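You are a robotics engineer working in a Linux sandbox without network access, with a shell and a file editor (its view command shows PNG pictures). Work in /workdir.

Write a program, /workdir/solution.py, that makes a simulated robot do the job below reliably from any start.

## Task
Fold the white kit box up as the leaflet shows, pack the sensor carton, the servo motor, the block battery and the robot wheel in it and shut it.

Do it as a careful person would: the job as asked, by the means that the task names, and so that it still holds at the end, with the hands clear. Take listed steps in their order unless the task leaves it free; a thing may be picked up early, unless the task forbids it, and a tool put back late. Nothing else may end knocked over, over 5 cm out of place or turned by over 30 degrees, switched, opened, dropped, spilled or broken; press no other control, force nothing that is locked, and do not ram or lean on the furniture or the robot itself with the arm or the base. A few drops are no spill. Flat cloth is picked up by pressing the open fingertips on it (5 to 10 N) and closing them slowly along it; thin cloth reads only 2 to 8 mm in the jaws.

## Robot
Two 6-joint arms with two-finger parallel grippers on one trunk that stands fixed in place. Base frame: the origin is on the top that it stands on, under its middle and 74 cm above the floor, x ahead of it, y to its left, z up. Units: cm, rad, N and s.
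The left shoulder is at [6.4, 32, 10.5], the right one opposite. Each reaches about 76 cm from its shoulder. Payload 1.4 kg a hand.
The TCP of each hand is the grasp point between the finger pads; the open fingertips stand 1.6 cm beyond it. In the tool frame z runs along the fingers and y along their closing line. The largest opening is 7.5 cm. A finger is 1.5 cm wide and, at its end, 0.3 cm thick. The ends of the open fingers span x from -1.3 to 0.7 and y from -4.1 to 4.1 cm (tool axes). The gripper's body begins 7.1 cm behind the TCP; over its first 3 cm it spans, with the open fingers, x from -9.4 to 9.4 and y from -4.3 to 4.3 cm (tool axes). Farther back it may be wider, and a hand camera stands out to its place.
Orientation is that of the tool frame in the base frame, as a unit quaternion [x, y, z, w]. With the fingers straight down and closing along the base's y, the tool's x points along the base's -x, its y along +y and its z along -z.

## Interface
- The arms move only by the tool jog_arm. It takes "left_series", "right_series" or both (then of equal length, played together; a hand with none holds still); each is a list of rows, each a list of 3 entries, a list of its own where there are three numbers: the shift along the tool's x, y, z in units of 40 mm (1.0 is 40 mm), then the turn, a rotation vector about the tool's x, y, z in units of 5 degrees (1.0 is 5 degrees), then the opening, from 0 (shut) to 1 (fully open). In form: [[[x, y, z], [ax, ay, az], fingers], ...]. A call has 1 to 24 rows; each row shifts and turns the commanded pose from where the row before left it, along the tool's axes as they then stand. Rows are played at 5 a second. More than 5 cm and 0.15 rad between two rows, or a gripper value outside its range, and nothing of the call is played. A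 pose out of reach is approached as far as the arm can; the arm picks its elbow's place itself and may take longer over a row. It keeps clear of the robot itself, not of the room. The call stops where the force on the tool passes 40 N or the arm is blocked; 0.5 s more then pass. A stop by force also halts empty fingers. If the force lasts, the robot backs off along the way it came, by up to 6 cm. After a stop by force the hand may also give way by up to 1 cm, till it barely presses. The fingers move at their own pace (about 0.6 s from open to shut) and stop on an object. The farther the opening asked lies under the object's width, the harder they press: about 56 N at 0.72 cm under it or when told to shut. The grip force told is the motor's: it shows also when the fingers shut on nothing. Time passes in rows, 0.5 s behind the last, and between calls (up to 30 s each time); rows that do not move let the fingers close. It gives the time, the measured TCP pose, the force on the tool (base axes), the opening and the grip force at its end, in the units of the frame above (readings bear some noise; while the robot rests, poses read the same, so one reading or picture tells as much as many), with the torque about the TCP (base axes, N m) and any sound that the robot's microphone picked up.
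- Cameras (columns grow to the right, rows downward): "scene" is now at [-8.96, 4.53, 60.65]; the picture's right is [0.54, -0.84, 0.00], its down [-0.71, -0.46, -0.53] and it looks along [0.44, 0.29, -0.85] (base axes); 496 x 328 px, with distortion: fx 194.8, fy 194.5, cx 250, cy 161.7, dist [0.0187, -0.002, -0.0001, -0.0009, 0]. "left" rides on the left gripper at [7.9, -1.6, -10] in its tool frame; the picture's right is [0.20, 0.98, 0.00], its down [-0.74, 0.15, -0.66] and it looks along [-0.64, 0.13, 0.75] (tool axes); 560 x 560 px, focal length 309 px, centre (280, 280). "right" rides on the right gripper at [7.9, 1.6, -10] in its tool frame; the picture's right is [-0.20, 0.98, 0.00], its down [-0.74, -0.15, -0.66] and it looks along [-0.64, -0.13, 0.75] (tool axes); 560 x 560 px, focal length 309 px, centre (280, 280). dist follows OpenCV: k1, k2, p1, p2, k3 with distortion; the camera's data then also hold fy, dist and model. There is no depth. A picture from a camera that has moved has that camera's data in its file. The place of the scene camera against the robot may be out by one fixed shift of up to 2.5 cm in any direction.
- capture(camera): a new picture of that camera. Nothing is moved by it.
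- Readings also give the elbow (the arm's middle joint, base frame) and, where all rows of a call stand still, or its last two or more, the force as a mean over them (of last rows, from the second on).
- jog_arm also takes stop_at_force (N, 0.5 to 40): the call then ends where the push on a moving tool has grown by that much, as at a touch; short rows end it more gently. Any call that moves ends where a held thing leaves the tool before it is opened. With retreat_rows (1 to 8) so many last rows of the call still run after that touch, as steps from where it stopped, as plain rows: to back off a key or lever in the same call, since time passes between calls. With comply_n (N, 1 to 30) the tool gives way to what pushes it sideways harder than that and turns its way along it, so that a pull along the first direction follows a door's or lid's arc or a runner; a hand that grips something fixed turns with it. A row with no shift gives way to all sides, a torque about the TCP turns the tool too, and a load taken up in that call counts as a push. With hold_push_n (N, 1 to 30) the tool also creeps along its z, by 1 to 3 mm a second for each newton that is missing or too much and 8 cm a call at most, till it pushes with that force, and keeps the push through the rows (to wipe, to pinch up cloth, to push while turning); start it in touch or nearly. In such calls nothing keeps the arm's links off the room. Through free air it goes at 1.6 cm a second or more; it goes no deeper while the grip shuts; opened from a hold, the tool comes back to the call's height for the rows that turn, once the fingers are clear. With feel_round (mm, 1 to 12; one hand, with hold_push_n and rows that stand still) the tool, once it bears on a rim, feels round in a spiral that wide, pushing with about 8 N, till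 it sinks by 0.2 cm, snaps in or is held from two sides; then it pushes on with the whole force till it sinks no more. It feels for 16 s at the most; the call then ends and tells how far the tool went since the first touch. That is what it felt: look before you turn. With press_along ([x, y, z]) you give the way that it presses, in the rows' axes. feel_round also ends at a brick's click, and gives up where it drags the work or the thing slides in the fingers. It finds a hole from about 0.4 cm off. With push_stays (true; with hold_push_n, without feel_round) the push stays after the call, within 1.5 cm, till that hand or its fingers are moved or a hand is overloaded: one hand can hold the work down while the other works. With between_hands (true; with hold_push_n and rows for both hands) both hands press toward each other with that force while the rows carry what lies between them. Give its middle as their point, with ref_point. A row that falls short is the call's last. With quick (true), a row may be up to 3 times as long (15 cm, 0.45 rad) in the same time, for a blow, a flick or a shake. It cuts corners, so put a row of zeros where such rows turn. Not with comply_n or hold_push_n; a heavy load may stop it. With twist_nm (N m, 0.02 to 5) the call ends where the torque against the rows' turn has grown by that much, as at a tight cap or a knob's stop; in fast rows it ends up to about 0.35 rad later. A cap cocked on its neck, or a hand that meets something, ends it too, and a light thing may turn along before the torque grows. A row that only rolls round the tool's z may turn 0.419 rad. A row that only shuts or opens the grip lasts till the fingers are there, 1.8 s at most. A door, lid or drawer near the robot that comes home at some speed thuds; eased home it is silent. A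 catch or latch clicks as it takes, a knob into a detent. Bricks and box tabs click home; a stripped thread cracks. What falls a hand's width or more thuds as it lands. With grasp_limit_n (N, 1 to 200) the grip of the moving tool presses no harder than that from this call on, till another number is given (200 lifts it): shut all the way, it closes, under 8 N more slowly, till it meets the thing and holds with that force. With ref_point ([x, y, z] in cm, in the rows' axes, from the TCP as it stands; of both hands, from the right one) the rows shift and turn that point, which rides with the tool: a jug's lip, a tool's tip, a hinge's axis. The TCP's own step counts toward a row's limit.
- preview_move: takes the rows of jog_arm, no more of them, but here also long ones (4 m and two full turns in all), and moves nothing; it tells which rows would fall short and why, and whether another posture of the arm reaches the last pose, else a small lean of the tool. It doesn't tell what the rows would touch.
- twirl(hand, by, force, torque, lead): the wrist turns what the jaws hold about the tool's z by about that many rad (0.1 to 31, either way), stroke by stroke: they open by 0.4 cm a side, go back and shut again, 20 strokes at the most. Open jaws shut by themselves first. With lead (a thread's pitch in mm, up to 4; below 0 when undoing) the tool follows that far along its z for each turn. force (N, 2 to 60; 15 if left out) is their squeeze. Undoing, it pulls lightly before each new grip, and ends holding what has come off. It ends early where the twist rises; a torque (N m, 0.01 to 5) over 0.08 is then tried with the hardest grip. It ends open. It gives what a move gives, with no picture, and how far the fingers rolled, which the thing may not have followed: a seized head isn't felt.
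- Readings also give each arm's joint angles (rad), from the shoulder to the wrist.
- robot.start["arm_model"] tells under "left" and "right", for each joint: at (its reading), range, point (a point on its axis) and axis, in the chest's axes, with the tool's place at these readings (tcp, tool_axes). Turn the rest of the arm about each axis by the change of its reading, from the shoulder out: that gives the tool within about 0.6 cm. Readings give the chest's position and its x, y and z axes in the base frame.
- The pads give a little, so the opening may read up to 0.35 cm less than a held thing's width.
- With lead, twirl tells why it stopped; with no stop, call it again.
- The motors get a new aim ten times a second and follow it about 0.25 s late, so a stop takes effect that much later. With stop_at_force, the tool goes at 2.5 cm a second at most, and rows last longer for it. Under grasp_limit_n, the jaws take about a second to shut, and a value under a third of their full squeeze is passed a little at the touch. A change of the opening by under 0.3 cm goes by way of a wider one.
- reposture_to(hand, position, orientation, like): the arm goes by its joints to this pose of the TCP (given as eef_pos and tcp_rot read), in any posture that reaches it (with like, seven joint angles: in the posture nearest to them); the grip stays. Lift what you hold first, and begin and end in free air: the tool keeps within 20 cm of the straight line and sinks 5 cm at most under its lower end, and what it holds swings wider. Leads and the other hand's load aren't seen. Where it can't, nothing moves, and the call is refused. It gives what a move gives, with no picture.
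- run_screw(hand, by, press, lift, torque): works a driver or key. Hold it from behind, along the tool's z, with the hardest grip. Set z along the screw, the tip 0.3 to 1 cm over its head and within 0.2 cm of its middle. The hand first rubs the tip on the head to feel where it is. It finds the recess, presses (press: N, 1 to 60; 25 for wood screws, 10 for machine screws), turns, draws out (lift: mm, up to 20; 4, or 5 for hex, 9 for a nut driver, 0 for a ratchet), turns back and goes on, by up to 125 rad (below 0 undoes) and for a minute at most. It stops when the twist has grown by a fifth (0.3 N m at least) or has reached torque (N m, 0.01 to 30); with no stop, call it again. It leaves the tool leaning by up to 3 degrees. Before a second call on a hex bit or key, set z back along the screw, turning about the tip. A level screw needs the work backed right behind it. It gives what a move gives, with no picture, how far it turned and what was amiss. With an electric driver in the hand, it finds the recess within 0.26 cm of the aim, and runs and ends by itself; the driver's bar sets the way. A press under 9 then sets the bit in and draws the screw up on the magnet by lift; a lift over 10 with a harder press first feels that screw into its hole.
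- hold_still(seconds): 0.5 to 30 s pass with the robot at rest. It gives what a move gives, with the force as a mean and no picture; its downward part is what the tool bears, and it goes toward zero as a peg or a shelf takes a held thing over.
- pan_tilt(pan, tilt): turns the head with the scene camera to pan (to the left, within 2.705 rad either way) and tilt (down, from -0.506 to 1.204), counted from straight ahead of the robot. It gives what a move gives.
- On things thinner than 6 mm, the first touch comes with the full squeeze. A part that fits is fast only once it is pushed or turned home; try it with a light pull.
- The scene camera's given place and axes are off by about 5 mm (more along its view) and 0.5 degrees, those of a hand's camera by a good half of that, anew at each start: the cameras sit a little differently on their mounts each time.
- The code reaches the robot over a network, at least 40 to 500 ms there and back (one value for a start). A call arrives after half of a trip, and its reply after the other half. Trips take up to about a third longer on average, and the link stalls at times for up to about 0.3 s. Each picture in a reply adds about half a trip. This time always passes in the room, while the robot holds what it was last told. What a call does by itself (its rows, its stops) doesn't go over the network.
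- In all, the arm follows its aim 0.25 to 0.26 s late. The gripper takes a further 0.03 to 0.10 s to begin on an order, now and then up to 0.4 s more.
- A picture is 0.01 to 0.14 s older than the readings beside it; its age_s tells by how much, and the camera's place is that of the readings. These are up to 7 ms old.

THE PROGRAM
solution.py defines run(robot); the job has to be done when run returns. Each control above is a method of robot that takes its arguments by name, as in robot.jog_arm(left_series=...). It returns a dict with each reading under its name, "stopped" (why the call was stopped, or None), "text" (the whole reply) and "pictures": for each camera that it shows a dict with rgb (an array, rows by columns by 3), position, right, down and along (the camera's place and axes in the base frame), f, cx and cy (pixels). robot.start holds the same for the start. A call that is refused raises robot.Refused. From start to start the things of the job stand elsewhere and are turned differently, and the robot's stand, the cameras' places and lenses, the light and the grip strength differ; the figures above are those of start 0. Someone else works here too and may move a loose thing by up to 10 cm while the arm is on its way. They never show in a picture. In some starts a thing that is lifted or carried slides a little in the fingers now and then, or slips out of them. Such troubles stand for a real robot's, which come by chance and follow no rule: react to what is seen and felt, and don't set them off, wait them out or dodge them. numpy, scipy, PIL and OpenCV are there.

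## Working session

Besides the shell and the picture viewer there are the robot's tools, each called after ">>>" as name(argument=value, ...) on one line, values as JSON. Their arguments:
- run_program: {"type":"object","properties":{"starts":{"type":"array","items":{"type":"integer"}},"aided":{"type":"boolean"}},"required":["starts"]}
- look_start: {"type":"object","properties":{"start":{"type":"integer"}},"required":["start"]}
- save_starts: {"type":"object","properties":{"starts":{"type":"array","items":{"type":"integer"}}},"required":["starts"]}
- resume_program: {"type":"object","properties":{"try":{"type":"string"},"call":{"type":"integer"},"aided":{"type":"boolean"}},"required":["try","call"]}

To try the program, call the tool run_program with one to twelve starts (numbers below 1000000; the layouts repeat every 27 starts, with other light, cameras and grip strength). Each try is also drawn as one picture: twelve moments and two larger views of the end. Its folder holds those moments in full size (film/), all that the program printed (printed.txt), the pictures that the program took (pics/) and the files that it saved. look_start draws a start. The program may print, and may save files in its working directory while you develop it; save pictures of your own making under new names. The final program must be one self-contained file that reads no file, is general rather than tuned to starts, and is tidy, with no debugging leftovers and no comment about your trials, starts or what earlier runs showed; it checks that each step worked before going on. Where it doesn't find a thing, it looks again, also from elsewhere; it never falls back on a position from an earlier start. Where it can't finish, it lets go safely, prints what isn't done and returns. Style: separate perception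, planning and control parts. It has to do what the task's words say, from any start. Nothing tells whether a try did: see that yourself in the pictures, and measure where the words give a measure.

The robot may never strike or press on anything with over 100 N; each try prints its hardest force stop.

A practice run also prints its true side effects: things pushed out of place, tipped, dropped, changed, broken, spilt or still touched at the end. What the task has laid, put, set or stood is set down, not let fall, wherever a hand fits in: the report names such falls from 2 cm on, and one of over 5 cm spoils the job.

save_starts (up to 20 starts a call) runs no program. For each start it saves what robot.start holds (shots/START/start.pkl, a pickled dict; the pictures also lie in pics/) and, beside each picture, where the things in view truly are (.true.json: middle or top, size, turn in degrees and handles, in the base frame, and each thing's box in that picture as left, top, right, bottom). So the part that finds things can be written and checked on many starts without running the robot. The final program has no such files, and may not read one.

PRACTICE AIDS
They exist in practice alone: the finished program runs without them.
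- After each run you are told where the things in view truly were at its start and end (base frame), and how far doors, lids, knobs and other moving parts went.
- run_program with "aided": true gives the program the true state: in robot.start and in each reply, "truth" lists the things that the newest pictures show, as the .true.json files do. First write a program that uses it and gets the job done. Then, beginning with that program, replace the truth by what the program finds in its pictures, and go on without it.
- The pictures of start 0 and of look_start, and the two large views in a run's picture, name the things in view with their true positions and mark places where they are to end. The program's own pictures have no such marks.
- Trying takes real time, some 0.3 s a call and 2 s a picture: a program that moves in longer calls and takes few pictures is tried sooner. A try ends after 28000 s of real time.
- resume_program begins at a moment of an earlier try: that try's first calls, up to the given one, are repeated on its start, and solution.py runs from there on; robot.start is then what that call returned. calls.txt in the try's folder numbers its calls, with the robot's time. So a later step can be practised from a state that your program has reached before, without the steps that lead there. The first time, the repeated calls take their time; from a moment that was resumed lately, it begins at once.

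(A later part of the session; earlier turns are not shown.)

```bash
cd /workdir; cat src/c_zplanner.py; cat /tmp/t14.sh
```

```text
class Planner:
    """Chooses the hand and the way to do a fold, and where the other hand holds the box down meanwhile."""

    ENOUGH, LEAST, MOST_LAG = 1.5, 0.3, 12.0

    def __init__(self, estimate, room):
        self.estimate, self.room, self.rng = estimate, room, np.random.default_rng(0)
        self.lenience = 0.0
        self.forgive()

    def forgive(self):
        self.misgivings, self.bad_holds = collections.Counter(), []

    def distrust(self, task, hand, option, amount):
        """Makes a way that has not worked less likely to be chosen again."""
        self.misgivings[type(task), task.name, hand, str(option)] += amount

    def reach(self, hand, tcp, axes, force):
        """For tool poses in the box frame: the joints' true angles, their aims under the load, and their margin."""
        heading = self.estimate.heading
        tcp, axes = self.estimate.origin + tcp @ heading.T, heading @ axes
        (q, margin), read = inverse(hand, tcp, axes), self.estimate.joints_for(hand, tcp, axes)
        points, joint_axes, _, _ = arm_chain(hand, q)
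        torques = np.stack([(np.cross(a, tcp - c) * (force @ heading.T)).sum(-1) for c, a in zip(points, joint_axes)], -1)
        give = torques / 100 / JOINT_STIFFNESS
        slack = np.min([read - JOINT_MIN, JOINT_MAX - read, read + give - JOINT_MIN, JOINT_MAX - read - give], (0, -1))
        lag = np.linalg.norm(forward(hand, q + give)[0] - tcp, axis=-1)
        return np.stack([q, read + give]), np.min([10 * margin + 0.5, 10 * slack, self.MOST_LAG - lag], 0)

    def space(self, hand, q, opening, panels, skip, shift=0 * X, spin=np.eye(3)):
        """The room that the arm has at these angles and aims, with the box moved so, and the balls that it then fills."""
        centres, radii = arm_balls(hand, q, opening)
        return np.min([self.room.fixed_clearance(centres[0], radii, BLADE_BALLS),
                       body_clearance(hand, centres, radii).min(0),
                       card_clearance((self.room.in_box_frame(centres[0, :, skip:]) - shift) @ spin, radii[skip:], panels)], 0), centres, radii

    def filled(self, hand, stops):
        """The balls that an arm fills at these stops and at their aims; with no stops, as it is parked."""
        if not stops:
            return PARKED_BALLS[hand]
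        *poses, opening = columns(stops)
        return occupied(*arm_balls(hand, self.reach(hand, *poses)[0], opening))

    def ways(self, task):
        """The ways in which a hand can follow one of a task's paths, best first: worth, hand, option, balls."""
        paths = task.paths
        if not paths:
            return []
        ends, (*poses, opening) = np.cumsum([len(path) for *_, path in paths]), columns([stop for *_, path in paths for stop in path])
        panels, found = raised_panels([task.still]), []
        for hand in task.hands:
            (q, margin), other = self.reach(hand, *poses), self.filled(OTHER[hand], task.partner)
            for (cost, option, path), a, b in zip(paths, np.r_[0, ends], ends):
                if margin[a:b].min() > self.LEAST:
                    gaps, centres, radii = self.space(hand, q[:, a:b], opening[a:b], panels, task.touching, *task.box_motion(path))
                    safety = min(margin[a:b].min(), gaps.min() + task.slack, self.ENOUGH)
                    if task.fetching:
                        safety = min(safety, self.room.box_clearance(*task.fetching[option[:2]], panels).min() - 0.5)
                    balls = np.vstack(centres[:, ::-2]), radii
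                    if safety > self.LEAST and (task.hold_on or mutual_clearance(occupied(centres[:, ::-2], radii), other) > ARMS_APART):
                        found.append((safety - cost - self.misgivings[type(task), task.name, hand, str(option)], hand, option, balls))
        return sorted(found, key=lambda way: -way[0])

    def holds(self, hand, task):
        """All ways for a hand to hold the box down for a task, best first: worth, places, axes, points, hovers and balls."""
        places, axes, points, cost = (np.concatenate(parts) for parts in zip(*map(hold_options, task.hold_on)))
        tcp = places - np.einsum('nij,nj->ni', axes, points)
        q, margin = self.reach(hand, tcp, axes, task.hold_force)
        on_the_way = [self.reach(hand, tcp + by, axes, 0 * Z) for by in hovers(places)[:-1]]
        for hover, room in on_the_way:
            margin = np.minimum(margin, room)
            if places[0, 2] > 1:
                margin = np.minimum(margin, body_clearance(hand, *arm_balls(hand, hover[0], 0.0)))
        ok = np.flatnonzero((margin > self.LEAST) & (self.room.table_margin(self.estimate.origin + places @ self.estimate.heading.T) > 2.5))
        gaps, centres, radii = self.space(hand, q[:, ok], 0.0, raised_panels(task.states, task.hold_clears), 0)
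        safety = np.min([margin[ok], gaps, centres[0, :, TIP_BALLS:BLADE_BALLS, 2].min(1) - 0.7], 0)
        cost = cost + np.maximum(q[0, :, 0] - 1.7, 0) + sum(np.linalg.norm(places - place, axis=1) < 2.5 for arm, place in self.bad_holds if arm == hand)
        worth = np.minimum(safety, self.ENOUGH) - cost[ok] - 0.03 * np.linalg.norm(places[ok] - task.near, axis=1)
        order = [i for i in np.argsort(-worth) if safety[i] > self.LEAST]
        balls = np.concatenate(centres[:, order, BLADE_BALLS:-1], 1), np.tile(radii[BLADE_BALLS:-1], 2)
        worth, order = worth[order], ok[order]
        return worth, places[order], axes[order], points[order], np.array([hover[0, order] for hover, _ in on_the_way]), balls

    def with_holder(self, ways, task):
        """The best of these ways together with a place for the other hand."""
        best, holds = (-np.inf, None), {}
        for worth, hand, option, (centres, radii) in ways:
            if OTHER[hand] not in holds:
                holds[OTHER[hand]] = self.holds(OTHER[hand], task)
            value, places, axes, points, hover, (held, sizes) = holds[OTHER[hand]]
            swept = centres[:, BLADE_BALLS:-1].reshape(-1, 3), np.tile(radii[BLADE_BALLS:-1], len(centres))
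            hopeful = np.flatnonzero(worth + value > best[0] + 0.05)
            thick, heavy = swept[1] > 3, sizes > 3
            coarse = mutual_clearance((held[hopeful][:, heavy], sizes[heavy]), (swept[0][thick][::3], swept[1][thick][::3]))
            for chunk in np.array_split(hopeful[coarse > ARMS_APART], max(1, (coarse > ARMS_APART).sum() // 30)):
                if not len(chunk) or worth + value[chunk[0]] < best[0] + 0.05:
                    break
                gap = mutual_clearance((held[chunk], sizes), swept) - ARMS_APART
                if task.holder_moves:
                    gap = np.minimum(gap, 1.5 * mutual_clearance(arm_balls(OTHER[hand], hover[:, chunk], 0.0), (centres[0], radii)).min(0))
                total = np.where(gap > 0, worth + value[chunk] + np.minimum(gap / 1.5 - self.ENOUGH, 0), -np.inf)
                i = chunk[total.argmax()]
                if total.max() > best[0]:
                    best = total.max(), (hand, option, Stop(places[i], axes[i], 0.0, points[i], task.hold_force))
        return best

    def choose(self, task):
        """The worth of the best way to do a task, and that way: hand, option and the other hand's hold."""
        if any(self.room.table_margin(self.estimate.origin + self.estimate.heading @ point) < 1.5 for point in task.backed):
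            return -np.inf, None
        cramped = max(0.5 - self.room.card_room(self.estimate.origin + task.sweep @ self.estimate.heading.T)[1].min(initial=9), 0)
        ways = [(worth - 1.5 * cramped, *way) for worth, *way in self.ways(task)]
        if task.sequel:
            sequels = [task.sequel(*way[1:3]) for way in ways]
            worths = {sequel: self.choose(sequel)[0] - self.ENOUGH * bool(sequel.hold_on) for sequel in set(sequels)}
            ways = sorted(((way[0] + min(worths[sequel] - 0.5, 0) / 2, *way[1:]) for way, sequel in zip(ways, sequels)
                           if np.isfinite(worths[sequel])), key=lambda way: -way[0])
        if task.hold_on:
            return self.with_holder(ways, task)
        return (ways[0][0], (*ways[0][1:3], None)) if ways else (-np.inf, None)

    def grips(self, hand, part, others):
        """The ways in which a hand can take a part up from among others, each with a cost and the balls that the arm fills."""
        found, solids = [], [Solid(other.corners()) for other in others]
        for option in itertools.product(range(0, 360, 30 if part.round else 90), (0, -15, 15, -30, 30)):
            grip = part.grip(*option).seen_from(part.place, part.axes)
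            q = self.estimate.joints_for(hand, grip.tcp + np.outer((0, 3, Pack.HEIGHT), Z), np.array([grip.axes] * 3))
            centres, radii = arm_balls(hand, q, grip.opening)
            reach = 10 * min(inverse(hand, grip.tcp + Pack.HEIGHT * Z, grip.axes)[1], np.minimum(q - JOINT_MIN, JOINT_MAX - q).min())
            room = min(self.room.fixed_clearance(centres[:, BLADE_BALLS:], radii[BLADE_BALLS:]).min(), body_clearance(hand, centres, radii).min(),
                       mutual_clearance((centres, radii), PARKED_BALLS[OTHER[hand]]).min() - ARMS_APART)
            gap = min([(solid.distance(centres) - radii).min() for solid in solids] + [1])
            if min(reach, room) > self.LEAST:
                found.append((abs(option[1]) / 40 + max(1 - reach, 0) + 1.5 * max(0.5 - gap, 0), option, (centres, radii)))
        return found

    def outlooks(self, hand, focus, distances, other, count=3000):
        """Random free postures in which a hand's camera has this point in view above the fingers."""
        rng = np.random.default_rng(self.rng.integers(1 << 30))
        R = turn(Z, rng.uniform(0, 2 * np.pi, count)) @ turn(Y, rng.uniform(0, 1, count) + np.pi) @ turn(Z, rng.uniform(0, 2 * np.pi, count))
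        ray = unit(np.c_[rng.uniform(-0.45, 0.45, count), rng.uniform(-0.55, -0.3, count), np.ones(count)]) @ CAMERA_AXES[hand].T
        p = focus - np.einsum('nij,nj->ni', R, CAMERA_PLACE[hand] + rng.uniform(*distances, (count, 1)) * ray)
        q = self.estimate.joints_for(hand, p, R)
        steep = np.einsum('nj,nj->n', R[:, 2], ray) < -0.65
        ok = np.flatnonzero((inverse(hand, p, R)[1] > 0.05) & (np.minimum(q - JOINT_MIN, JOINT_MAX - q).min(1) > 0.1) & steep)
        ok = ok[self.room.clearance(hand, q[ok], 4.0, other, self.room.panels()) > 2.5]
        return q[ok], p[ok], R[ok]

    def calibration_postures(self, hand, other, count=5):
        """Low postures with the box in view that tell the most about an arm's errors."""
        estimate = self.estimate
        q = self.rng.uniform([-1.4, -0.6, 0.9, -0.3, 0.6, -1.9], [1.5, 1.0, 2.5, 1.45, 2.5, 1.9], (120000, 6))
        p, R = forward(hand, q)
        eyes = p + R @ CAMERA_PLACE[hand]
        x, y, z = np.einsum('nij,ni->jn', R @ CAMERA_AXES[hand], estimate.origin - eyes)
        in_view = (abs(x) < 0.3 * z) & (abs(y + 0.4 * z) < 0.2 * z) & (np.linalg.norm(estimate.origin - eyes, axis=1) < 32)
        ok = np.flatnonzero(in_view & (abs(p[:, 2] - 10) < 4) & (R[:, 2, 2] < -0.6) & (abs(p[:, 0] - 23) < 15))[:400]
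        ok = ok[self.room.clearance(hand, q[ok], FULL_OPENING, other, []) > 2.9][:150]
        observations = [estimate.observation(hand, q[i], eyes[i]) for i in ok]
        at_tips = np.vstack([np.zeros(39)] + [estimate.observation(hand, q[i], p[i])[:3] for i in ok])
        P, noise, chosen = estimate.covariance, 2 * np.diag(estimate.PICTURE_SPREAD ** 2), []
        for _ in range(min(count, len(ok))):
            after = [P - P @ H.T @ np.linalg.solve(H @ P @ H.T + noise, H @ P) for H in observations]
            best = np.argmin(np.tensordot(after, at_tips.T @ at_tips))
            P = after[best]
            chosen.append(q[ok[best]])
        return sorted(chosen, key=lambda q: q[5])

    def overlook(self, hand, place, now, other, elsewhere=False):
        """A posture from which the hand's camera looks steeply down on this place, or None."""
        q, p, R = self.outlooks(hand, place, (23, 30), other)
        steepness = unit(p + R @ CAMERA_PLACE[hand] - place)[:, 2]
        effort = np.linalg.norm(q - now, axis=1)
        return q[(effort / 10 - 3 * steepness + 3 * elsewhere * (effort < 0.8)).argmin()] if len(q) else None

    def viewpoint(self, hand, hinges, now, other, elsewhere=False):
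        """A posture, not far from the present one, from which the box and these hinges show well."""
        placed, estimate = fold(self.estimate.angles), self.estimate
        focus = np.mean([PANELS[name].outline.mean(0) @ placed[name][0][:, :2].T + placed[name][1] for name in hinges] or [-3 * X], 0)
        q, p, R = self.outlooks(hand, estimate.origin + estimate.heading @ (0.75 * focus), (22, 30), other)
        effort = np.linalg.norm((q - now) * [1.5, 1.5, 1.2, 1, 1, 0.5], axis=1)
        costs = {}
        for i in np.argsort(effort + 9 * elsewhere * (effort < 0.7))[:320 if elsewhere else 120:4]:
            view = View.planned(hand, p[i], R[i])
            hide_own_hand(view, p[i], R[i], 0.0)
            hide_robot(view, [other])
            doubt, points = estimate.doubt_after(view, hand, q[i], hinges)
            costs[i] = doubt + 300 / (points + 1) + effort[i] / 4
        return q[min(costs, key=costs.get)] if costs else None

    def worth_at(self, tasks, pose=None):
        """How well each of these tasks goes with the box where it is, or at this pose, up to the first that does not go."""
        estimate = copy.copy(self.estimate)
        estimate.x = np.r_[estimate.x[:36], estimate.x[36:] if pose is None else pose]
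        planner, worths = copy.copy(self), []
        planner.estimate, planner.room = estimate, copy.copy(self.room)
        planner.room.estimate = estimate
        if pose is not None:
            planner.forgive()
        for task in tasks:
            worth = planner.choose(task)[0] - self.ENOUGH * bool(task.hold_on)
            if worth < task.least_worth - self.lenience:
                break
            worths.append(worth)
        return worths


class Moves:
    """The poses on the table to which the box can be slid from where it is, and the ways there."""

    AXES = np.arange(12, 39, 2), np.arange(-34, 35, 2), np.radians(np.arange(0, 360, 10))
    SWEET_SPOT = np.array([26, 0])

    def __init__(self, estimate, room):
        self.room, self.now, self.poses = room, estimate.x[36:].copy(), np.stack(np.meshgrid(*self.AXES, indexing='ij'), -1).reshape(-1, 3)
        placed = fold(estimate.angles)
        rim = np.vstack([np.linspace(panel.outline, np.roll(panel.outline, 1, 0), 4)[1:].reshape(-1, 2) @ placed[name][0][:, :2].T + placed[name][1]
                         for name, panel in PANELS.items()])
        rim = rim[np.unique((rim / [2, 2, 6]).round(), axis=0, return_index=True)[1]]
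        things, feet = (gaps.min(-1) for gaps in room.card_room(self.placed(rim)))
        self.footing = room.table_margin(self.placed(PANELS['bottom'].outline @ np.eye(2, 3))).min(-1)
        self.free = (things > 1.5) & (feet > -3) & (self.footing > 1)
        toll = 1 + 15 * np.maximum(2 - things, 0) + np.maximum(1 - feet, 0) + 2 * np.maximum(-1 - self.footing, 0)
        reach = self.reach(Slide(estimate.angles, np.zeros((1, 3))))
        toll += np.maximum(np.hypot(self.poses[:, 0] - 24, self.poses[:, 1] / 2.2) - 9, 0) / 3 + 8 * np.clip(1 - reach, 0, 2)
        self.free &= reach > 0.8
        index = np.arange(len(self.poses)).reshape([len(axis) for axis in self.AXES])
        links = []
        for step in itertools.product((-1, 0, 1), repeat=3):
            a, b = index.ravel(), np.roll(index, step, (0, 1, 2)).ravel()
            length = self.apart(self.poses[a], self.poses[b])
            links.append(np.c_[length * (toll[a] + toll[b]) / 2, a, b][length < 5])
        cost, a, b = np.vstack(links).T
        self.cost, self.before = dijkstra(coo_matrix((cost, (a.astype(int), b.astype(int)))), return_predecessors=True,
                                          indices=self.apart(self.poses, self.now).argmin())

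    @staticmethod
    def apart(a, b):
        return np.hypot(np.linalg.norm((a - b)[..., :2], axis=-1), 24 * np.sin((a - b)[..., 2] / 2))

    def placed(self, points):
        return points @ np.swapaxes(turn(Z, self.poses[:, 2]), 1, 2) + (self.poses * [1, 1, 0])[:, None]

    def reach(self, slide):
        """How well the better hand can grip a wall at each pose."""
        margins = [np.zeros(len(self.poses))]
        for hand, (_, option) in itertools.product(HANDS, slide.options[::2]):
            grip = slide.legs(*option)[1][0]
            tcp, axes = self.placed(grip.tcp[None])[:, 0], turn(Z, self.poses[:, 2]) @ grip.axes
            nearest_corner = np.linalg.norm((tcp[:, None] + np.array([(-9, 0, -8), (9, 0, -11)]) @ np.swapaxes(axes, 1, 2) - shoulder(hand))[..., :2], axis=2).min(1)
            margins.append(np.minimum(10 * inverse(hand, tcp, axes)[1], nearest_corner - 12))
        return np.max(margins, 0)

    def promising(self, tasks):
        """Well spread poses, those first that bring the work between the arms at the least effort."""
        work = self.placed(np.mean([task.near for task in tasks], 0)[None])[:, 0, :2]
        facing = turn(Z, self.poses[:, 2]) @ np.mean([task.facing for task in tasks], 0)
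        cost = np.linalg.norm((work - self.SWEET_SPOT) / [4, 8], axis=1) - 2 * facing[:, 0] + self.cost / 60
        cost -= 2 * tasks[0].crosswise * np.minimum(abs(np.sin(self.poses[:, 2])), 0.85)
        backed = [point for task in tasks for point in task.backed]
        cost[~self.free | (self.room.table_margin(self.placed(np.array([0 * X] + backed))).min(1) < 2.5)] = np.inf
        while np.isfinite(cost.min()):
            best = cost.argmin()
            yield best
            distance = self.apart(self.poses, self.poses[best])
            cost += np.where(distance < 3, np.inf, 1.5 * np.exp(-(distance / 7) ** 2))

    def way_to(self, goal):
        """The poses on the way to a goal, in the box's present frame."""
        nodes = [goal]
        while self.before[nodes[-1]] >= 0:
            nodes.append(self.before[nodes[-1]])
        way = np.vstack([self.now, self.poses[nodes[-2::-1] or [goal]]]) - self.now
        way[:, 2] = np.unwrap(way[:, 2])
        way[1:-1] = (way[:-2] + way[1:-1] + way[2:]) / 3
        return way[1:] @ turn(Z, self.now[2])
cd /workdir
run(){ python3 mim/go.py exp/r4.py "$@" 2>&1 | grep -vE "^ |^Trace" | sed -E "s/'angles': \{.*'inner wall': ([0-9]+), 'wall top': ([0-9]+), 'front wall': ([0-9]+)\}/L \3 \2 \1/; s/['{}]//g; s/--- seed: ., box: //" | cut -c1-160 | paste - - ; }
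A="box=(22,-14,180)"; B="box=(20,14,-9)"; C="box=(20,-16,-161)"; D="box=(19,7,-22)"; F="angles=L(50,2,16)"
if [ "$1" != limp ]; then
run "seed=1,$A,$F" "seed=2,$A,$F,strong=1.3,arg=.4" "seed=3,$B,$F,strong=1.3" "seed=4,$C,$F,strong=1.2,arg=.5" "seed=9,$C,$F,strong=.7,arg=-.4" > /tmp/a1 &
run "seed=5,$B,$F,strong=.85,arg=-.5" "seed=6,$B,$F,strong=1.4,arg=-.4" "seed=7,$A,$F,strong=1.15,arg=.6" "seed=8,$D,$F,strong=1.5" "seed=10,$D,$F,strong=1,arg=.3"  > /tmp/a2; wait; cat /tmp/a1 /tmp/a2; fi
if [ "$1" != fresh ]; then
run "seed=1,$D,angles=L(50,5,61)" "seed=2,$C,angles=L(48,6,75),strong=1.3" "seed=3,$A,angles=L(45,30,75)" "seed=4,$A,angles=L(50,10,35)" > /tmp/a1 &
run "seed=5,$D,angles=L(40,45,78)" "seed=6,$D,angles=L(52,6,75),arg=.4" "seed=7,$A,angles=L(50,28,26)" "seed=8,$A,angles=L(50,9,50),arg=-.3"  > /tmp/a2; wait; cat /tmp/a1 /tmp/a2; fi
```

```bash
cd /workdir; sed -n 1,400p src/e_job.py
```

```text
# ======================================================================================================
# The job
# ======================================================================================================

class Failed(Exception):
    pass


class Changed(Exception):
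    """A look has shown that things are not as a plan took them to be."""


class Job:
    MOST_TIME = 4000

    def __init__(self, robot):
        self.robot, self.estimate = robot, Estimate()
        self.arms, self.room = Arms(robot, self.estimate), Room(self.estimate)
        self.planner = Planner(self.estimate, self.room)
        self.holding, self.parts, self.packed, self.tray = {}, {}, set(), None
        self.lifts, self.tries = collections.Counter(), collections.Counter()
        self.task, self.choice, self.undone = None, None, {}

    @property
    def angles(self):
        return self.estimate.angles

    def note(self, tag, hand=None):
        pass

    # --- looking with the head ---

    def head_views(self, pans, tilt=1.0):
        views = []
        for pan in np.clip(pans, -2.7, 2.7):
            self.robot.pan_tilt(pan=float(pan), tilt=tilt)
            views.append(View(self.robot.capture(camera='scene')['pictures']['scene']))
            hide_robot(views[-1], [self.balls(hand) for hand in HANDS])
        return views

    def views_of(self, place, offsets=(-0.5, 0.5)):
        return self.head_views(np.arctan2(place[1], place[0] + 16) + np.array(offsets))

    def scan_room(self):
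        """Finds the table, the walls, the blank, the leaflet and the tray; where one does not show, again with the arms drawn in."""
        views = self.head_views(np.linspace(2.4, -2.4, 7))
        edges = table_edges(views)
        self.room.furnish(edges, [beyond(edge, edges, views) for edge in edges])
        leaflet_showed = 0.3
        for tilt in (1.1, 0.9, None):
            (box, box_shows), (tray, tray_shows) = find_box(views, self.angles, edges), find_tray(views, edges)
            self.estimate.place_box(box, 1.0, 0.03)
            self.place_tray(tray)
            for view in views:
                view.hide(set_at(np.vstack([panel.outline for panel in PANELS.values()]) @ np.eye(2, 3), box))
            leaflet, leaflet_shows = find_leaflet(views, edges, np.array([0 * X, *map(shoulder, HANDS), self.estimate.origin, tray * [1, 1, 0]]))
            if leaflet_shows > leaflet_showed:
                self.room.solids['leaflet'], leaflet_showed = Solid(leaflet + unit(leaflet - leaflet.mean(0))), leaflet_shows
            self.note('room %s box %s %.2f tray %s %.2f leaflet %s %.2f' % (edges[:, 2].round(), box * [1, 1, 57.3], box_shows, tray[:2], tray_shows, leaflet.mean(0)[:2], leaflet_shows))
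            if box_shows > 0.5 and tray_shows > 0.4 and (leaflet_shows > 0.4 or tilt != 1.1):
                return
            if tilt:
                self.park_both()
                views = self.head_views(np.linspace(-2, 2, 6), tilt)
        raise Failed('the flat box or the tray is nowhere to be seen')

    def place_tray(self, pose):
        self.tray, self.room.solids['tray'] = pose, Solid(set_at(block(TRAY_SIZE + [1, 1, 1.2]), pose))

    def check_tray(self, views):
        pose, shows = find_tray(views, self.room.table_edges, self.tray)
        if shows > 0.5:
            self.place_tray(pose)

    def refind_box(self):
        """Seeks the box with the head camera; where it does not show clearly, again with the arms drawn in."""
        for least in (0.6, 0.3):
            views, changes = self.views_of(self.estimate.origin), [{}] + [SPRUNG_LID] * bool(self.angles['lid'] > 75)
            found = [(*find_box(views, {**self.angles, **change}, self.room.table_edges, self.estimate.x[36:]), change) for change in changes]
            pose, shows, change = max(found, key=lambda match: match[1])
            self.note('refind %s %.2f %s' % (pose * [1, 1, 57.3], shows, change or ''))
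            if shows > least:
                self.planner.forgive()
                self.expect({name: (angle, 8) for name, angle in change.items()})
                return self.estimate.place_box(pose, 1.0, 0.05)
            self.park_both()

    # --- looking with the hands ---

    def balls(self, hand):
        return arm_balls(hand, self.arms.joints(hand), self.arms.width(hand))

    def hand_view(self, hand):
        view, (p, R) = View(self.robot.capture(camera=hand)['pictures'][hand]), self.arms.pose(hand)
        view.stated = copy.copy(view)
        self.estimate.correct(view, hand, self.arms.joints(hand))
        hide_own_hand(view, p, R, self.arms.width(hand))
        hide_robot(view, [self.balls(OTHER[hand])])
        if hand in self.arms.carrying:
            view.hide(p + block((5.5, self.arms.width(hand), 2.4)) @ R.T)
        return view

    def look(self, hand):
        """Fits the box in a new picture: True if it matches, False if not, None if too little of it is in view."""
        self.view, q = self.hand_view(hand), self.arms.joints(hand)
        seen = self.estimate.fit_box(self.view, hand, q, 0.63)
        if seen is False:
            self.estimate.doubt_everything()
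            seen = self.estimate.fit_box(self.view, hand, q, 0.52)
        return seen

    def confirm(self, hand, hinges=()):
        """Makes sure, just before a hand goes to the card, that the box and these hinges are as planned."""
        pose, angle = self.estimate.x[36:].copy(), sum(self.angles[name] for name in hinges)
        if self.look(hand) is False:
            raise Changed('the box is not where it was')
        if Moves.apart(pose, self.estimate.x[36:]) > 2.5 or abs(sum(self.angles[name] for name in hinges) - angle) > 9:
            raise Changed('the box has moved')

    def survey(self, hand, hinges=()):
        """Looks at the box from where its place and these hinges show best, and from elsewhere till they are sure."""
        sure = {name: 7.5 if name == 'inner wall' else 4 for name in hinges if name != 'wall top'}
        matches, believed = 0, self.estimate.x[36:].copy()
        for tried in range(7):
            if tried == 3 and OTHER[hand] not in self.arms.carrying:
                self.park_both()
                hand = OTHER[hand]
            q = self.planner.viewpoint(hand, hinges, self.arms.goal[hand], self.balls(OTHER[hand]), tried > 0)
            if q is not None:
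                with contextlib.suppress(Blocked):
                    self.go_to(hand, q, 0.0)
            seen = self.look(hand)
            matches += bool(seen)
            if matches > 1 or matches and (tried > 3 or all(self.estimate.angle_spread[name] < limit for name, limit in sure.items())):
                return
            if not matches and tried % 2:
                self.refind_box()
            elif not matches and tried:
                self.estimate.place_box(believed, 1.5, 0.08)
        raise Failed('the box does not show as it should')

    def calibrate(self, hand):
        """Learns an arm's errors from views of the flat box, and its camera's seat from where the open fingers show."""
        greys = []
        for q in self.planner.calibration_postures(hand, self.balls(OTHER[hand])):
            with contextlib.suppress(Blocked):
                self.go_to(hand, q, FULL_OPENING)
                if self.look(hand) is False:
                    self.refind_box()
                    self.go_to(hand, q, FULL_OPENING)
                    self.look(hand)
                greys.append(self.view.rgb.mean(2))
                stated = self.view.stated, *self.arms.read_pose(hand)
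        error = camera_seat_error(np.percentile(greys, 70, axis=0).astype(np.float32), *stated) if greys else None
        if error is not None:
            self.estimate.camera_seat[hand] = error
        self.park(hand)

    def overlook(self, place, elsewhere=False):
        """A view from above of this place with the nearer hand's camera, or with the other's; None if neither gets there."""
        for hand in sorted(HANDS, key=lambda hand: -SIDE[hand] * place[1]):
            self.park(OTHER[hand])
            q = self.planner.overlook(hand, place * [1, 1, 0], self.arms.goal[hand], self.balls(OTHER[hand]), elsewhere)
            if q is not None:
                with contextlib.suppress(Blocked):
                    self.go_to(hand, q, 0.0)
                    if np.linalg.norm((place - self.estimate.origin)[:2]) < 10:
                        self.look(hand)
                    return self.hand_view(hand)
        return None

    def see_part(self, view, name):
        """The place and the yaw of a part in a hand's view, or None."""
        near = spot_part([view], name, self.room.table_edges)
        if near is not None:
            place, yaw, overlap = fit_part(view, name, near)
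            self.note('see %s %s %.0f %.2f' % (name, place[:2], np.degrees(yaw), overlap))
            if overlap > 0.5 and (abs(view.project(place + block((5, 5, 2))) / view.size - 0.5) < 0.5).all():
                return place, yaw
        return None

    def find_parts(self, names, places):
        """Looks for these parts at these places, then all over the table, and then at these places from elsewhere."""
        def look_at(place, elsewhere=False):
            view = self.overlook(place, elsewhere) if place is not None and missing else None
            for name in list(missing) if view else ():
                if found := self.see_part(view, name):
                    self.parts[name] = Part(name, *found)
                    missing.remove(name)

        missing = list(names)
        for place in places:
            look_at(place)
        if missing:
            self.park_both()
            views = self.head_views((-1.6, -0.8, 0, 0.8, 1.6))
            self.check_tray(views)
            for name in list(missing):
                look_at(spot_part(views, name, self.room.table_edges))
        for place in places * 2:
            look_at(place, True)
        return missing

    # --- moving ---

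    def on_box(self, stops):
        return [stop.seen_from(self.estimate.origin, self.estimate.heading) for stop in stops]

    def here(self, hand):
        p, R = self.estimate.true_pose(hand, self.arms.goal[hand])
        heading = self.estimate.heading
        return Stop((p - self.estimate.origin) @ heading, heading.T @ R, self.arms.opening[hand], np.zeros(3))

    def follow(self, hand, stops, grip_limit=None):
        self.arms.follow({hand: self.on_box(stops)}, grip_limit)

    def glide(self, hand, stops, step=1.5):
        self.follow(hand, through([self.here(hand)] + stops, step))

    def steer(self, hand, stops, growth=1.0):
        """Pushes card along an arc of stops. The aim stays just ahead of the hand, and the force grows till the card gives.

        `growth` tells how the force's parts along the box's axes take part in that.
        """
        places, offset, share, at = np.array([stop.place for stop in stops]), np.zeros(3), 1.0, 0
        ahead = unit(np.gradient(places, axis=0))
        for _ in stops:
            part = stops[at + 1:at + 3]
            self.follow(hand, [stop.but(place=stop.place + offset, force=(1 + (share - 1) * growth) * stop.force) for stop in part])
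            lag, give = (vector @ self.estimate.heading for vector in self.arms.lag_and_give(hand, *self.on_box(part[-1:])))
            errors = places - (part[-1].place - lag)
            at = np.linalg.norm(errors[max(at - 2, 0):at + 6], axis=1).argmin() + max(at - 2, 0)
            self.note('steer %d/%d %.1f %s' % (at, len(stops), share, offset.round(1)), hand)
            if at > len(stops) - 3:
                break
            share = np.clip(share + lag @ ahead[at] / (abs(give @ ahead[at]) + 1), 0.4, 2.2)
            offset = np.clip(0.9 * offset + 0.7 * (errors[at] - ahead[at] * (errors[at] @ ahead[at])), -1.5, 1.5)
        way = unit(stops[-1].force)
        return stops[-1].shifted(offset - way * (offset @ way))

    def lag(self, hand, stop):
        return self.arms.lag_and_give(hand, *self.on_box([stop]))[0] @ self.estimate.heading

    def sag(self, hand, stop):
        return self.lag(hand, stop)[2]

    def missing_force(self, hand, stop):
        """How much harder a hand has to push to get to this stop."""
        way = unit(stop.force)
        lag, give = (vector @ self.estimate.heading @ way for vector in self.arms.lag_and_give(hand, *self.on_box([stop.but(force=way)])))
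        return (abs(lag) > 0.08) * lag / (give + 0.05)

    def lean_on(self, hand, stop, seconds):
        """Brings a hand to a stop against the spring of the card and keeps it there, with whatever force that takes."""
        way, force, until = unit(stop.force), 0.8 * np.linalg.norm(stop.force), self.arms.reading['time'] + seconds + 2
        while (left := until - self.arms.reading['time']) > 0.5:
            self.follow(hand, [stop.but(force=force * way)])
            before, force = force, np.clip(force + self.missing_force(hand, stop), 0, 13)
            if force == before:
                self.arms.wait(np.clip(left - 1, 0.5, 5))

    def go_to(self, hand, q, opening):
        self.let_go(hand)
        width, margin = max(opening, self.arms.width(hand)), 2
        if hand in self.arms.carrying:
            width, margin, opening = FULL_OPENING, 2.6, self.arms.opening[hand]
        for _ in range(2):
            way = self.room.route(hand, self.arms.goal[hand], q, width, self.balls(OTHER[hand]), margin)
            if way is not None:
                return self.arms.travel(hand, way, opening)
            if OTHER[hand] in self.holding or q is PARKED:
                break
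            self.park(OTHER[hand])
        raise Blocked(f'no free way for the {hand} arm')

    def fly(self, hand, stop):
        stop, = self.on_box([stop])
        self.go_to(hand, within_limits(hand, self.estimate.joints_for(hand, stop.tcp, stop.axes)), stop.opening)

    def park(self, hand):
        if np.abs(PARKED - self.arms.goal[hand]).max() > 0.01:
            self.go_to(hand, PARKED, self.arms.opening[hand])

    def park_both(self):
        for hand in sorted(HANDS, key=lambda hand: hand in self.holding):
            with contextlib.suppress(Blocked):
                self.park(hand)
        for hand in HANDS:
            self.park(hand)

    def hold(self, hand, stop):
        now = self.holding.get(hand)
        if now is None or not np.allclose(now.tcp, stop.tcp) or not np.allclose(now.axes, stop.axes):
            self.let_go(OTHER[hand])
            self.park(OTHER[hand])
            self.planner.bad_holds.append((hand, stop.place))
            self.fly(hand, way_into(stop)[0])
            self.planner.bad_holds.pop()
            self.confirm(hand)
            self.planner.bad_holds.append((hand, stop.place))
            self.glide(hand, way_into(stop)[1:-2])
            if stop.place[2] > 1:
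                self.arms.settle(hand)
            self.glide(hand, way_into(stop)[-2:])
            self.note('holds', hand)
            self.check_hold(hand, stop)
            self.planner.bad_holds.pop()
        elif not np.allclose(now.force, stop.force):
            self.follow(hand, between(now, stop))
        self.holding[hand] = stop

    def check_hold(self, hand, stop):
        if self.sag(hand, stop) > 1.5:
            raise Blocked(f'the {hand} hand has slipped off')

    def let_go(self, hand):
        stop = self.holding.pop(hand, None)
        if stop is not None:
            self.follow(hand, through(way_into(stop)[::-1], 2))

    def withdraw(self):
        """Gets both hands off the card after a move has gone wrong."""
        for hand in sorted(HANDS, key=lambda hand: hand in self.holding):
            self.holding.pop(hand, None)
            for _ in range(3):
                now, width = self.here(hand), self.arms.width(hand)
                wider = FULL_OPENING if self.undone else min(width + 2.5, FULL_OPENING)
                free = now.but(opening=wider if width > 0.15 and hand not in self.arms.carrying else now.opening)
                try:
                    if now.place[2] < 9:
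                        self.follow(hand, [now.but(opening=free.opening)] * 3 + between(free, from_above(free, 9)), 200)
                    break
                except Blocked:
                    with contextlib.suppress(Blocked):
                        self.arms.retrace(hand)
        self.estimate.box_may_have_moved(0.6, 0.04)

    def begin(self, task):
        """Picks a hand and an option for a task, sets the other hand, and brings the first one to the card."""
        worth, choice = self.planner.choose(task)
        if choice is None:
            raise Changed('the hands do not reach it')
        hand, option, hold = choice
        self.choice, self.task = (worth, hand, option), task
        self.planner.distrust(task, hand, option, task.retry_cost)
        if hold is None:
            self.let_go(hand)
            self.park(OTHER[hand])
        else:
            self.hold(OTHER[hand], hold)
        approach, *legs = task.legs(*option)
        self.fly(hand, approach[0])
        self.confirm(hand, task.hinges)
        self.glide(hand, approach)
        self.arms.settle(hand)
        self.note('ready', hand)
        self.undone = task.undone
        return hand, legs

    def expect(self, expected):
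        for name, (angle, spread) in expected.items():
            self.estimate.expect(name, angle, spread)

    def end(self, hand, leave, expected):
        self.follow(hand, leave, 200)
        self.undone = {}
        self.estimate.box_may_have_moved(0.3, 0.01)
        self.expect(expected)
        self.survey(hand, expected)
        self.note('left', hand)

    def slide(self, way):
        """Slides the box along a way, or along as much of it as one grip allows."""
        for count in np.unique(np.linspace(len(way), 1, 7).astype(int))[::-1]:
            task = Slide(self.angles, way[:count])
            if self.planner.choose(task)[0] > -0.3:
                break
        else:
            self.planner.lenience += 0.35
        hand, (grip, carry, leave) = self.begin(task)
        self.follow(hand, grip, 40)
        self.note('gripped', hand)
        self.follow(hand, carry)
        self.follow(hand, leave, 200)
        self.estimate.x[36:] += self.estimate.heading @ task.poses[-1]
        self.planner.forgive()
        self.estimate.box_may_have_moved(0.6, 0.04)
        self.estimate.expect(self.choice[2][0], 88, 4)
        self.survey(hand)
        self.note('slid', hand)

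    def make_room(self, tasks):
        """Slides the box to where the first of these tasks, and as many as can be of the next ones, can be done."""
        if self.planner.worth_at(tasks[:1]):
            return
        self.check_tray(self.views_of(self.tray, (0,)))
        moves, best, tried = Moves(self.estimate, self.room), (0, None), 0
        for tried, node in enumerate(itertools.islice(moves.promising(tasks), 60)):
```

```bash
cd /workdir; sed -n 400,790p src/e_job.py
```

```text
        for tried, node in enumerate(itertools.islice(moves.promising(tasks), 60)):
            worths = self.planner.worth_at(tasks, moves.poses[node])
            merit = len(worths) + max(min(worths, default=0), -1.5) / 2
            best = max(best, (merit, node), key=lambda pair: pair[0])
            if best[0] > len(tasks) + 0.25 - tried / 15 and best[1] is not None:
                break
        goal = best[1]
        self.note('goal %s %.1f %d' % (goal and moves.poses[goal] * [1, 1, 57.3], best[0], tried))
        if goal is None:
            self.planner.lenience += 0.7
            return
        for slides in range(6):
            self.slide(moves.way_to(goal))
            moves = Moves(self.estimate, self.room)
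            if moves.apart(moves.now, moves.poses[goal]) < 1.5 + slides:
                return

    # --- folding ---

    def lift_edge(self, task):
        task.press, task.squeeze, task.dip = task.EFFORTS[self.lifts[task.name] % len(task.EFFORTS)]
        self.lifts[task.name] += 1
        hand, (down, touch, firm, lift, leave) = self.begin(task)
        self.follow(hand, down)
        self.follow(hand, touch, 10)
        self.follow(hand, firm)
        self.follow(hand, firm[-1:], task.squeeze)
        self.note('touch', hand)
        self.follow(hand, lift)
        self.note('lifted', hand)
        self.end(hand, leave, task.outcome)

    def bend(self, task):
        """Follows a task's arc, and keeps the card bent for a while so that it springs back less."""
        hand, (arc, leave) = self.begin(task)
        self.follow(hand, arc)
        self.note('bent', hand)
        if task.dwell:
            self.arms.wait(task.dwell)
        self.end(hand, leave, task.outcome)

    def overbend(self, task):
        hand, (closer, arc, leave) = self.begin(task)
        self.follow(hand, closer)
        self.lean_on(hand, self.steer(hand, arc), task.dwell)
        self.note('held', hand)
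        self.end(hand, leave, task.outcome)

    def square(self, task):
        hand, (grip, _, leave) = self.begin(task)
        self.follow(hand, grip * 3, 40)
        self.arms.wait(4)
        self.note('gripped', hand)
        self.end(hand, leave, task.outcome)

    def roll_over(self, hand, task, closer, up, across, down):
        self.follow(hand, closer)
        if task.limp:
            self.steer(hand, up)
        self.follow(hand, (up[-1:] if task.limp else up) + across)
        try:
            self.steer(hand, down, Z - 1.4 * X)
        except Blocked:  # the inner wall may give way so suddenly that a finger strikes the table
            if self.sag(hand, down[-1]) < -1.5:
                raise
            self.follow(OTHER[hand], way_into(self.holding[OTHER[hand]])[-2:])
        self.glide(hand, down[-1:])

    def roll_front(self, task):
        hand, (*legs, shut) = self.begin(task)
        option, clicks = self.choice[2], self.arms.clicks
        self.roll_over(hand, task, *legs)
        self.note('bent', hand)
        self.follow(hand, shut * 2, 200)
        self.note('shut', hand)
        pinch = shut[0]
        for _ in range(3):
            if self.arms.clicks > clicks or not 0.6 < self.arms.width(hand) < 2:
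                break
            pinch = self.latch_front(hand, pinch, FrontLatch(task.angles, hand, *option[:2], option[3]))
        latched = self.arms.clicks > clicks
        free = pinch.but(opening=3.0 if latched else FULL_OPENING)
        self.end(hand, [free] * 3 + between(free, from_above(free, 8), 2), task.outcome if latched else task.undone)
        if latched and not task.due(self.angles, task.name, 0):
            self.expect({name: (task.outcome[name][0], 0) for name in FRONT_PARTS + FRONT_EARS})

    def latch_front(self, hand, pinch, task):
        """Presses the wall top down with the other hand; the pinch is eased meanwhile, so that the inner wall can sink."""
        other, clicks = OTHER[hand], self.arms.clicks
        self.let_go(other)
        self.park(other)
        choice = self.planner.choose(task)[1]
        if choice is None:
            return pinch
        better, (hover, over, above, last, press) = task.pinch(*choice[1]), way_into(choice[2])
        if not np.allclose(better.axes, pinch.axes):
            self.follow(hand, [pinch.but(opening=2.0)] * 2 + between(pinch.but(opening=2.0), better.but(opening=2.0), 0.7))
            self.follow(hand, [better] * 3)
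        self.estimate.x[36:38] -= self.estimate.heading[:2, 0] * self.lag(hand, better)[0]
        self.holding[hand], eased = better, better.but(opening=self.arms.width(hand) + 0.4)
        self.fly(other, hover)
        self.glide(other, [over, above])
        self.arms.settle(other)
        self.follow(other, [last])
        self.note('top', other)
        for force in (12, 22, 28):
            press = press.but(force=-force * (Z + 0.2 * X))
            with contextlib.suppress(OutOfReach):
                self.follow(other, between(last, press))
            last = press
            if force > 20:
                rocked = better.but(axes=turn(Y, -0.2) @ better.axes)
                self.follow(hand, [eased] * 3 + [better] * 3)
                self.note('eased', hand)
                if force > 25 and self.arms.clicks < clicks + 2:
                    self.follow(hand, between(better, rocked, 1, 0.04) + [rocked.but(opening=eased.opening)] * 2 + [eased] * 2 + [better] * 3)
                    self.note('rocked', hand)
        self.holding = {other: press}
        self.park(other)
        return better

    def lift_lid(self, task):
        hand, (grip, lift, leave) = self.begin(task)
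        self.follow(hand, grip, 15)
        self.follow(hand, lift)
        self.note('bent', hand)
        self.end(hand, leave, task.outcome)

    def option_for(self, task):
        choice = self.planner.choose(task)[1]
        if choice is None:
            raise Changed('the hands do not reach it')
        return choice[1]

    def shut_lid(self, task):
        """One hand swings the lid down and backs it, the other tucks the flap in; then the first presses the lid home."""
        hand, (arc,) = self.begin(task)
        other, press = OTHER[hand], task.sequel(hand, self.choice[2])
        tuck, (backing, lower, *keeping, home, leave) = press.sequel(hand, ()), press.legs()
        tucking = tuck.legs(*self.option_for(tuck))
        self.follow(hand, arc)
        self.note('bent', hand)
        self.follow(hand, between(arc[-1], backing[0]) + backing)
        self.arms.wait(task.dwell)
        self.note('backing', hand)
        self.expect({name: (press.still[name], 5) for name in task.hinges})
        before = self.lag(hand, backing[-1])
        self.let_go(other)
        self.holding[hand] = backing[-1]
        self.estimate.x[36:38] += (self.estimate.heading @ (before - self.lag(hand, backing[-1])))[:2]
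        self.follow(hand, lower)
        tucked = any(self.tuck_flap(other, tucking, keeping, *variation) for variation in tuck.TRIES)
        del self.holding[hand]
        if not tucked:
            self.expect(task.outcome)
            return self.end(hand, leave[-3:], {**task.undone, 'flap': (55, 12)})
        self.follow(hand, home)
        self.note('home', hand)
        self.lean_on(hand, home[-1], 15)
        self.note('pressed', hand)
        self.end(hand, leave, task.outcome)

    def rise_to(self, hand, stop):
        """Brings a hand that leans on the card to the height of a stop; returns how far above it the hand has to aim for that."""
        rise = 0.0
        for _ in range(3):
            if abs(self.sag(hand, stop)) > 0.12:
                rise += 0.8 * self.sag(hand, stop)
                self.follow(hand, [stop.shifted(rise * Z)] * 2)
        return rise

    def tuck_flap(self, hand, legs, backing, higher, farther):
        """Folds the flap in against the other hand, and takes it down. The lid rises as the flap folds, and drops once it is in."""
        def together(own, others):
            self.arms.follow({hand: self.on_box(own), other: self.on_box(others)})
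            self.note('tuck %.2f %.2f' % (self.sag(other, ajar), self.lag(hand, own[-1])[0]), other)
            self.note('tuck', hand)

        approach, folding, entering, easing, leave = ([stop.shifted(higher * Z - farther * X) for stop in leg] for leg in legs)
        other, ajar = OTHER[hand], backing[0][0].shifted((higher - 0.1) * Z)
        self.follow(other, [ajar] * 2)
        rise = higher - 0.1 + self.rise_to(other, ajar)
        self.note('free', other)
        self.fly(hand, approach[0])
        self.glide(hand, approach)
        self.arms.settle(hand)
        self.note('at flap', hand)
        self.follow(hand, between(approach[-1], folding[0], 0.7))
        before = self.sag(other, ajar)
        together(folding, [stop.shifted(rise * Z) for stop in backing[0]])
        folded = self.sag(other, ajar) < before and -1.1 < self.lag(hand, folding[-1])[0] + farther < 2.5
        if folded:
            together(entering, backing[1])
            together(easing, backing[2])
        together(leave, backing[2][-1:] if folded else [ajar])
        return folded and self.sag(other, ajar) - higher > 1.2

    def perform(self, task):
        actions = {EdgeLift: self.lift_edge, Overbend: self.overbend, EarFold: self.bend, Square: self.square,
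                   FrontRoll: self.roll_front, LidLift: self.lift_lid, LidSwing: self.bend, LidShut: self.shut_lid}
        actions[type(task)](task)

    def attempt(self, action, *arguments):
        """Does an action; where an arm is stopped on the way or things have changed, it frees the hands and looks at the box anew."""
        if self.arms.reading['time'] > self.MOST_TIME:
            raise Failed('it takes too long')
        self.task, self.choice, self.undone = None, (0, 'left', None), {}
        try:
            action(*arguments)
        except (Blocked, Changed) as trouble:
            self.note('BLOCKED ' + str(trouble)[:80])
            doubtful = self.task.outcome if self.task else {}
            if isinstance(trouble, Blocked):
                if self.task:
                    self.planner.distrust(self.task, *self.choice[1:], 0.8)
                self.expect({**{name: (self.angles[name], 12) for name in doubtful}, **self.undone})
                self.withdraw()
            with contextlib.suppress(Blocked):
                self.put_back()
                self.survey(self.choice[1], doubtful)

    def fold_up(self, stages):
        """Does what is left of these stages, always the earliest first, moving the box where the hands do not reach."""
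        moves, last = 0, None
        while due := [(i, name) for i, (names, kinds) in enumerate(stages) for name in names
                      if any(kind.due(self.angles, name, self.tries[kinds, name]) for kind in kinds)]:
            stage, name = due[0]
            plans = [list(itertools.islice(agenda(self.angles, stages[stage:], name, self.tries), 4)) for i, name in due if i == stage]
            tasks = next((plan for plan in plans if self.planner.worth_at(plan[:1])), None)
            name, kinds = (tasks or plans[0])[0].name, stages[stage][1]
            self.tries[kinds, name] += bool(tasks)
            moves = 0 if tasks else moves + 1
            if self.tries[kinds, name] > 5 * len(kinds) + 2 or moves > 6:
                raise Failed(f'the {name if isinstance(name, str) else name[0]} ' + ('does not stay folded' if tasks else 'is out of reach'))
            self.note(f'== {type(tasks[0]).__name__ if tasks else "move"} {name}')
            if tasks:
                self.attempt(self.perform, tasks[0])
                if (kinds, name) != last:
                    self.planner.lenience, last = 0.0, (kinds, name)
            else:
                self.attempt(self.make_room, plans[0])

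    # --- packing ---

    def pack_all(self):
        """Packs the parts in their order, and looks into the box at the end to see that all lie right."""
        last_seen = dict.fromkeys(PARTS, self.tray)
        for _ in range(20):
            name = next((name for name in PARTS if name not in self.packed), None)
            if name is None and self.check_packed():
                return
            if name is not None:
                if name not in self.parts:
                    unknown = [other for other in PARTS if other not in self.parts and other not in self.packed]
                    self.attempt(self.find_parts, unknown, [last_seen[name]] + [self.estimate.origin] * (last_seen[name] is not self.tray))
                if name in self.parts:
                    last_seen[name] = self.parts[name].place
                    self.note('== pack ' + name)
                    self.attempt(self.pack, name)
        raise Failed('not all parts lie in the box')

    def check_packed(self):
        """Looks for all parts; those that show elsewhere than well inside the box have to be packed anew."""
        self.parts = {}
        self.attempt(self.find_parts, PARTS, [self.estimate.origin])
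        self.parts = {name: part for name, part in self.parts.items() if not part.packed(self.estimate.origin, self.estimate.heading)}
        self.packed = set(PARTS) - set(self.parts)
        return not self.parts

    def pack(self, name):
        """Takes a part up and sets it down in the box, or first moves the box to where that can be done."""
        part = self.parts[name]
        if part.packed(self.estimate.origin, self.estimate.heading) and np.linalg.norm(self.on_table(part.slot) - part.place) < 1.2:
            return self.packed.add(self.parts.pop(name).name)
        others = [other for other in self.parts.values() if other is not part]
        tasks = [Pack(self.angles, part, hand, self.planner.grips(hand, part, others)) for hand in HANDS]
        (worth, choice), task = max(((self.planner.choose(task), task) for task in tasks), key=lambda pair: (pair[0][0], len(pair[1].options)))
        if not task.options:
            raise Failed(f'the {name} is out of reach')
        if choice is None:
            return self.make_room([task])
        hand, option = choice[:2]
        self.choice, self.task = (worth, hand, option), task
        self.planner.distrust(task, hand, option, 0.3)
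        self.let_go(hand)
        self.park(OTHER[hand])
        if self.take(hand, part, option):
            self.set_down(hand, task, option)
            self.packed.add(name)

    def on_table(self, spot):
        return self.estimate.origin + self.estimate.heading @ [*spot, CARD]

    def take(self, hand, part, option):
        """Takes a part up, unless a last look shows that it lies otherwise than planned."""
        self.fly(hand, from_above(self.at_part(part, option), 9))
        view = self.hand_view(hand)
        del self.parts[part.name]
        if found := self.see_part(view, part.name):
            moved, (part, turned) = np.linalg.norm(found[0] - part.place), part.seen_at(*found)
            if moved > 2.5 or turned > 0.25:
                self.parts[part.name] = part
                return False
        else:
            near = spot_part([view], part.name, self.room.table_edges)
            self.tries[part.name] += 1
            if self.tries[part.name] < 2 or near is None or np.linalg.norm(near - part.place) > 2:
                return False
        grip = self.at_part(part, option)
        self.glide(hand, [from_above(grip, 5), grip.shifted(2.2 * Z)])
        self.arms.settle(hand)
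        self.glide(hand, [grip], 0.7)
        self.note('ready', hand)
        shut = grip.but(opening=part.narrowest(option[0]) - 1.4)
        self.follow(hand, [shut] * 3, 25)
        self.note('taken', hand)
        if not part.narrowest(option[0]) - 0.85 < self.arms.width(hand) < part.across(option[0]) + 0.45:
            raise Blocked(f'the {part.name} is not between the fingers')
        self.arms.carrying[hand] = part, option
        self.glide(hand, [from_above(shut, Pack.HEIGHT)])
        return True

    def set_down(self, hand, task, option):
        (approach, down, leave), width = task.legs(*option), self.arms.width(hand)
        self.fly(hand, approach[0])
        self.confirm(hand)
        self.glide(hand, approach)
        self.arms.settle(hand)
        if self.arms.width(hand) < width - 0.7:
            self.arms.carrying.clear()
            raise Blocked(f'the {task.name} has slipped out')
        self.follow(hand, down)
        self.note('down', hand)
        self.arms.carrying.clear()
        self.follow(hand, leave[:-1] + between(*leave[-2:], 1.5), 200)

    def put_back(self):
        """Sets what a hand still carries down where it was taken."""
        for hand, (part, option) in list(self.arms.carrying.items()):
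            free = self.at_part(part, option)
            shut = free.but(opening=self.arms.opening[hand])
            self.fly(hand, from_above(shut, Pack.HEIGHT))
            self.glide(hand, [shut.shifted(Z), shut], 1)
            self.arms.carrying.clear()
            self.follow(hand, [free] * 3 + between(free, from_above(free, 9), 1.5), 200)

    def at_part(self, part, option):
        heading = self.estimate.heading
        return part.grip(*option[:2]).seen_from((part.place - self.estimate.origin) @ heading, heading.T @ part.axes)

    # --- the whole job ---

    def shut(self):
        """Shuts the lid, and sees that it stays shut with the hands clear."""
        while True:
            self.fold_up([LAST_STAGE])
            self.park_both()
            self.arms.wait(10)
            self.estimate.expect('lid', self.angles['lid'], 6)
            self.survey(self.choice[1], ['lid'])
            if not LidShut.due(self.angles, 'lid', 0):
                return

    def prepare(self):
        self.scan_room()
        self.park_both()
        for hand in sorted(HANDS, key=lambda hand: -SIDE[hand] * self.estimate.origin[1]):
            self.calibrate(hand)

    def carry_out(self):
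        steps = [('find the things', self.prepare), ('fold the box up', lambda: self.fold_up(STAGES)),
                 ('pack the parts', self.pack_all), ('shut the lid', self.shut)]
        try:
            while steps:
                steps[0][1]()
                del steps[0]
        except (Failed, Blocked) as trouble:
            print(f'Not done: {", ".join(name for name, _ in steps)} ({trouble}).')
            self.withdraw()
        for clear in (self.put_back, self.park_both):
            with contextlib.suppress(Blocked):
                clear()
```

```bash
cd /workdir; cat exp/r4.py; sed -n 1,80p mim/go.py; python3 mim/go.py exp/r4.py "seed=1,box=(22,-14,180),angles=L(50,2,16)" 2>&1 | tail -20
```

```text
A0={'right side':82,'left side':82,'right front ear':89,'left front ear':89,'right back ear':88,'left back ear':88,'inner wall':12,'wall top':1}
def L(a,b,c): return {**A0,'front wall':a,'wall top':b,'inner wall':c}
SIM=dict(catch=False,angles=A0,mu_f=.45,mu_c=.42,err=.004)
def main(d):
    for h in HANDS: d.park(h)
    n=d.note; d.note=lambda *a:0; d.confirm=lambda *a:0; d.E.x[36:38]+=(ARG or 0)*d.E.heading[:2,0]
    t=FrontRoll(d.angles,'front wall'); hand,(*arcs,shut)=d.begin(t); t0=d.arms.reading['time']
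    d.roll_over(hand,t,*arcs)
    f=lambda: '%s w%.2f %s'%(d.tip(hand).round(1),d.arms.width(hand),[round(d.true_angles()[k]) for k in FRONT_PARTS])
    a=f(); d.follow(hand,shut*2,200); print(d.choice[1:],a,'|',f(),'%.0fs'%(d.arms.reading['time']-t0),((d.sim.true_box()[0]-d.E.origin)@d.E.heading).round(1)[:2],d.sim.hits or '')
# usage: go.py exp/file.py [python kwargs for Sim]
import os; os.environ["OMP_NUM_THREADS"]=os.environ["OPENBLAS_NUM_THREADS"]="1"
import sys,glob,traceback; sys.path[:0]=['/workdir/mim','/workdir/tools']
from sim import Sim; from mont import mont
src=''.join(open(f).read() for f in sorted(glob.glob('/workdir/src/[a-e]_*.py'))+['/workdir/dev/harness.py']+sys.argv[1].split(','))
open('/tmp/mimsrc.py','w').write(src); exec(compile(src,'/tmp/mimsrc.py','exec'))
for kw in sys.argv[2:] or ['']:
    kw=eval('dict(%s)'%kw); ARG=kw.pop('arg',None); sim=Sim(**{**globals().get('SIM',{}),**kw}); d=Dev(Rec(sim),sim); print('---',kw,ARG)
    try: main(d)
    except Exception: traceback.print_exc(limit=-2)
if d.ims: mont(d.ims,'/workdir/view/a.png',4,labels=['']*99)
Traceback (most recent call last):
  File "/tmp/mimsrc.py", line 3186, in main
    t=FrontRoll(d.angles,'front wall'); hand,(*arcs,shut)=d.begin(t); t0=d.arms.reading['time']
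                                                          ~~~~~~~^^^
  File "/tmp/mimsrc.py", line 2635, in begin
    raise Changed('the hands do not reach it')
Changed: the hands do not reach it
--- {'seed': 1, 'box': (22, -14, 180), 'angles': {'right side': 82, 'left side': 82, 'right front ear': 89, 'left front ear': 89, 'right back ear': 88, 'left back ear': 88, 'inner wall': 16, 'wall top': 2, 'front wall': 50}} None
```

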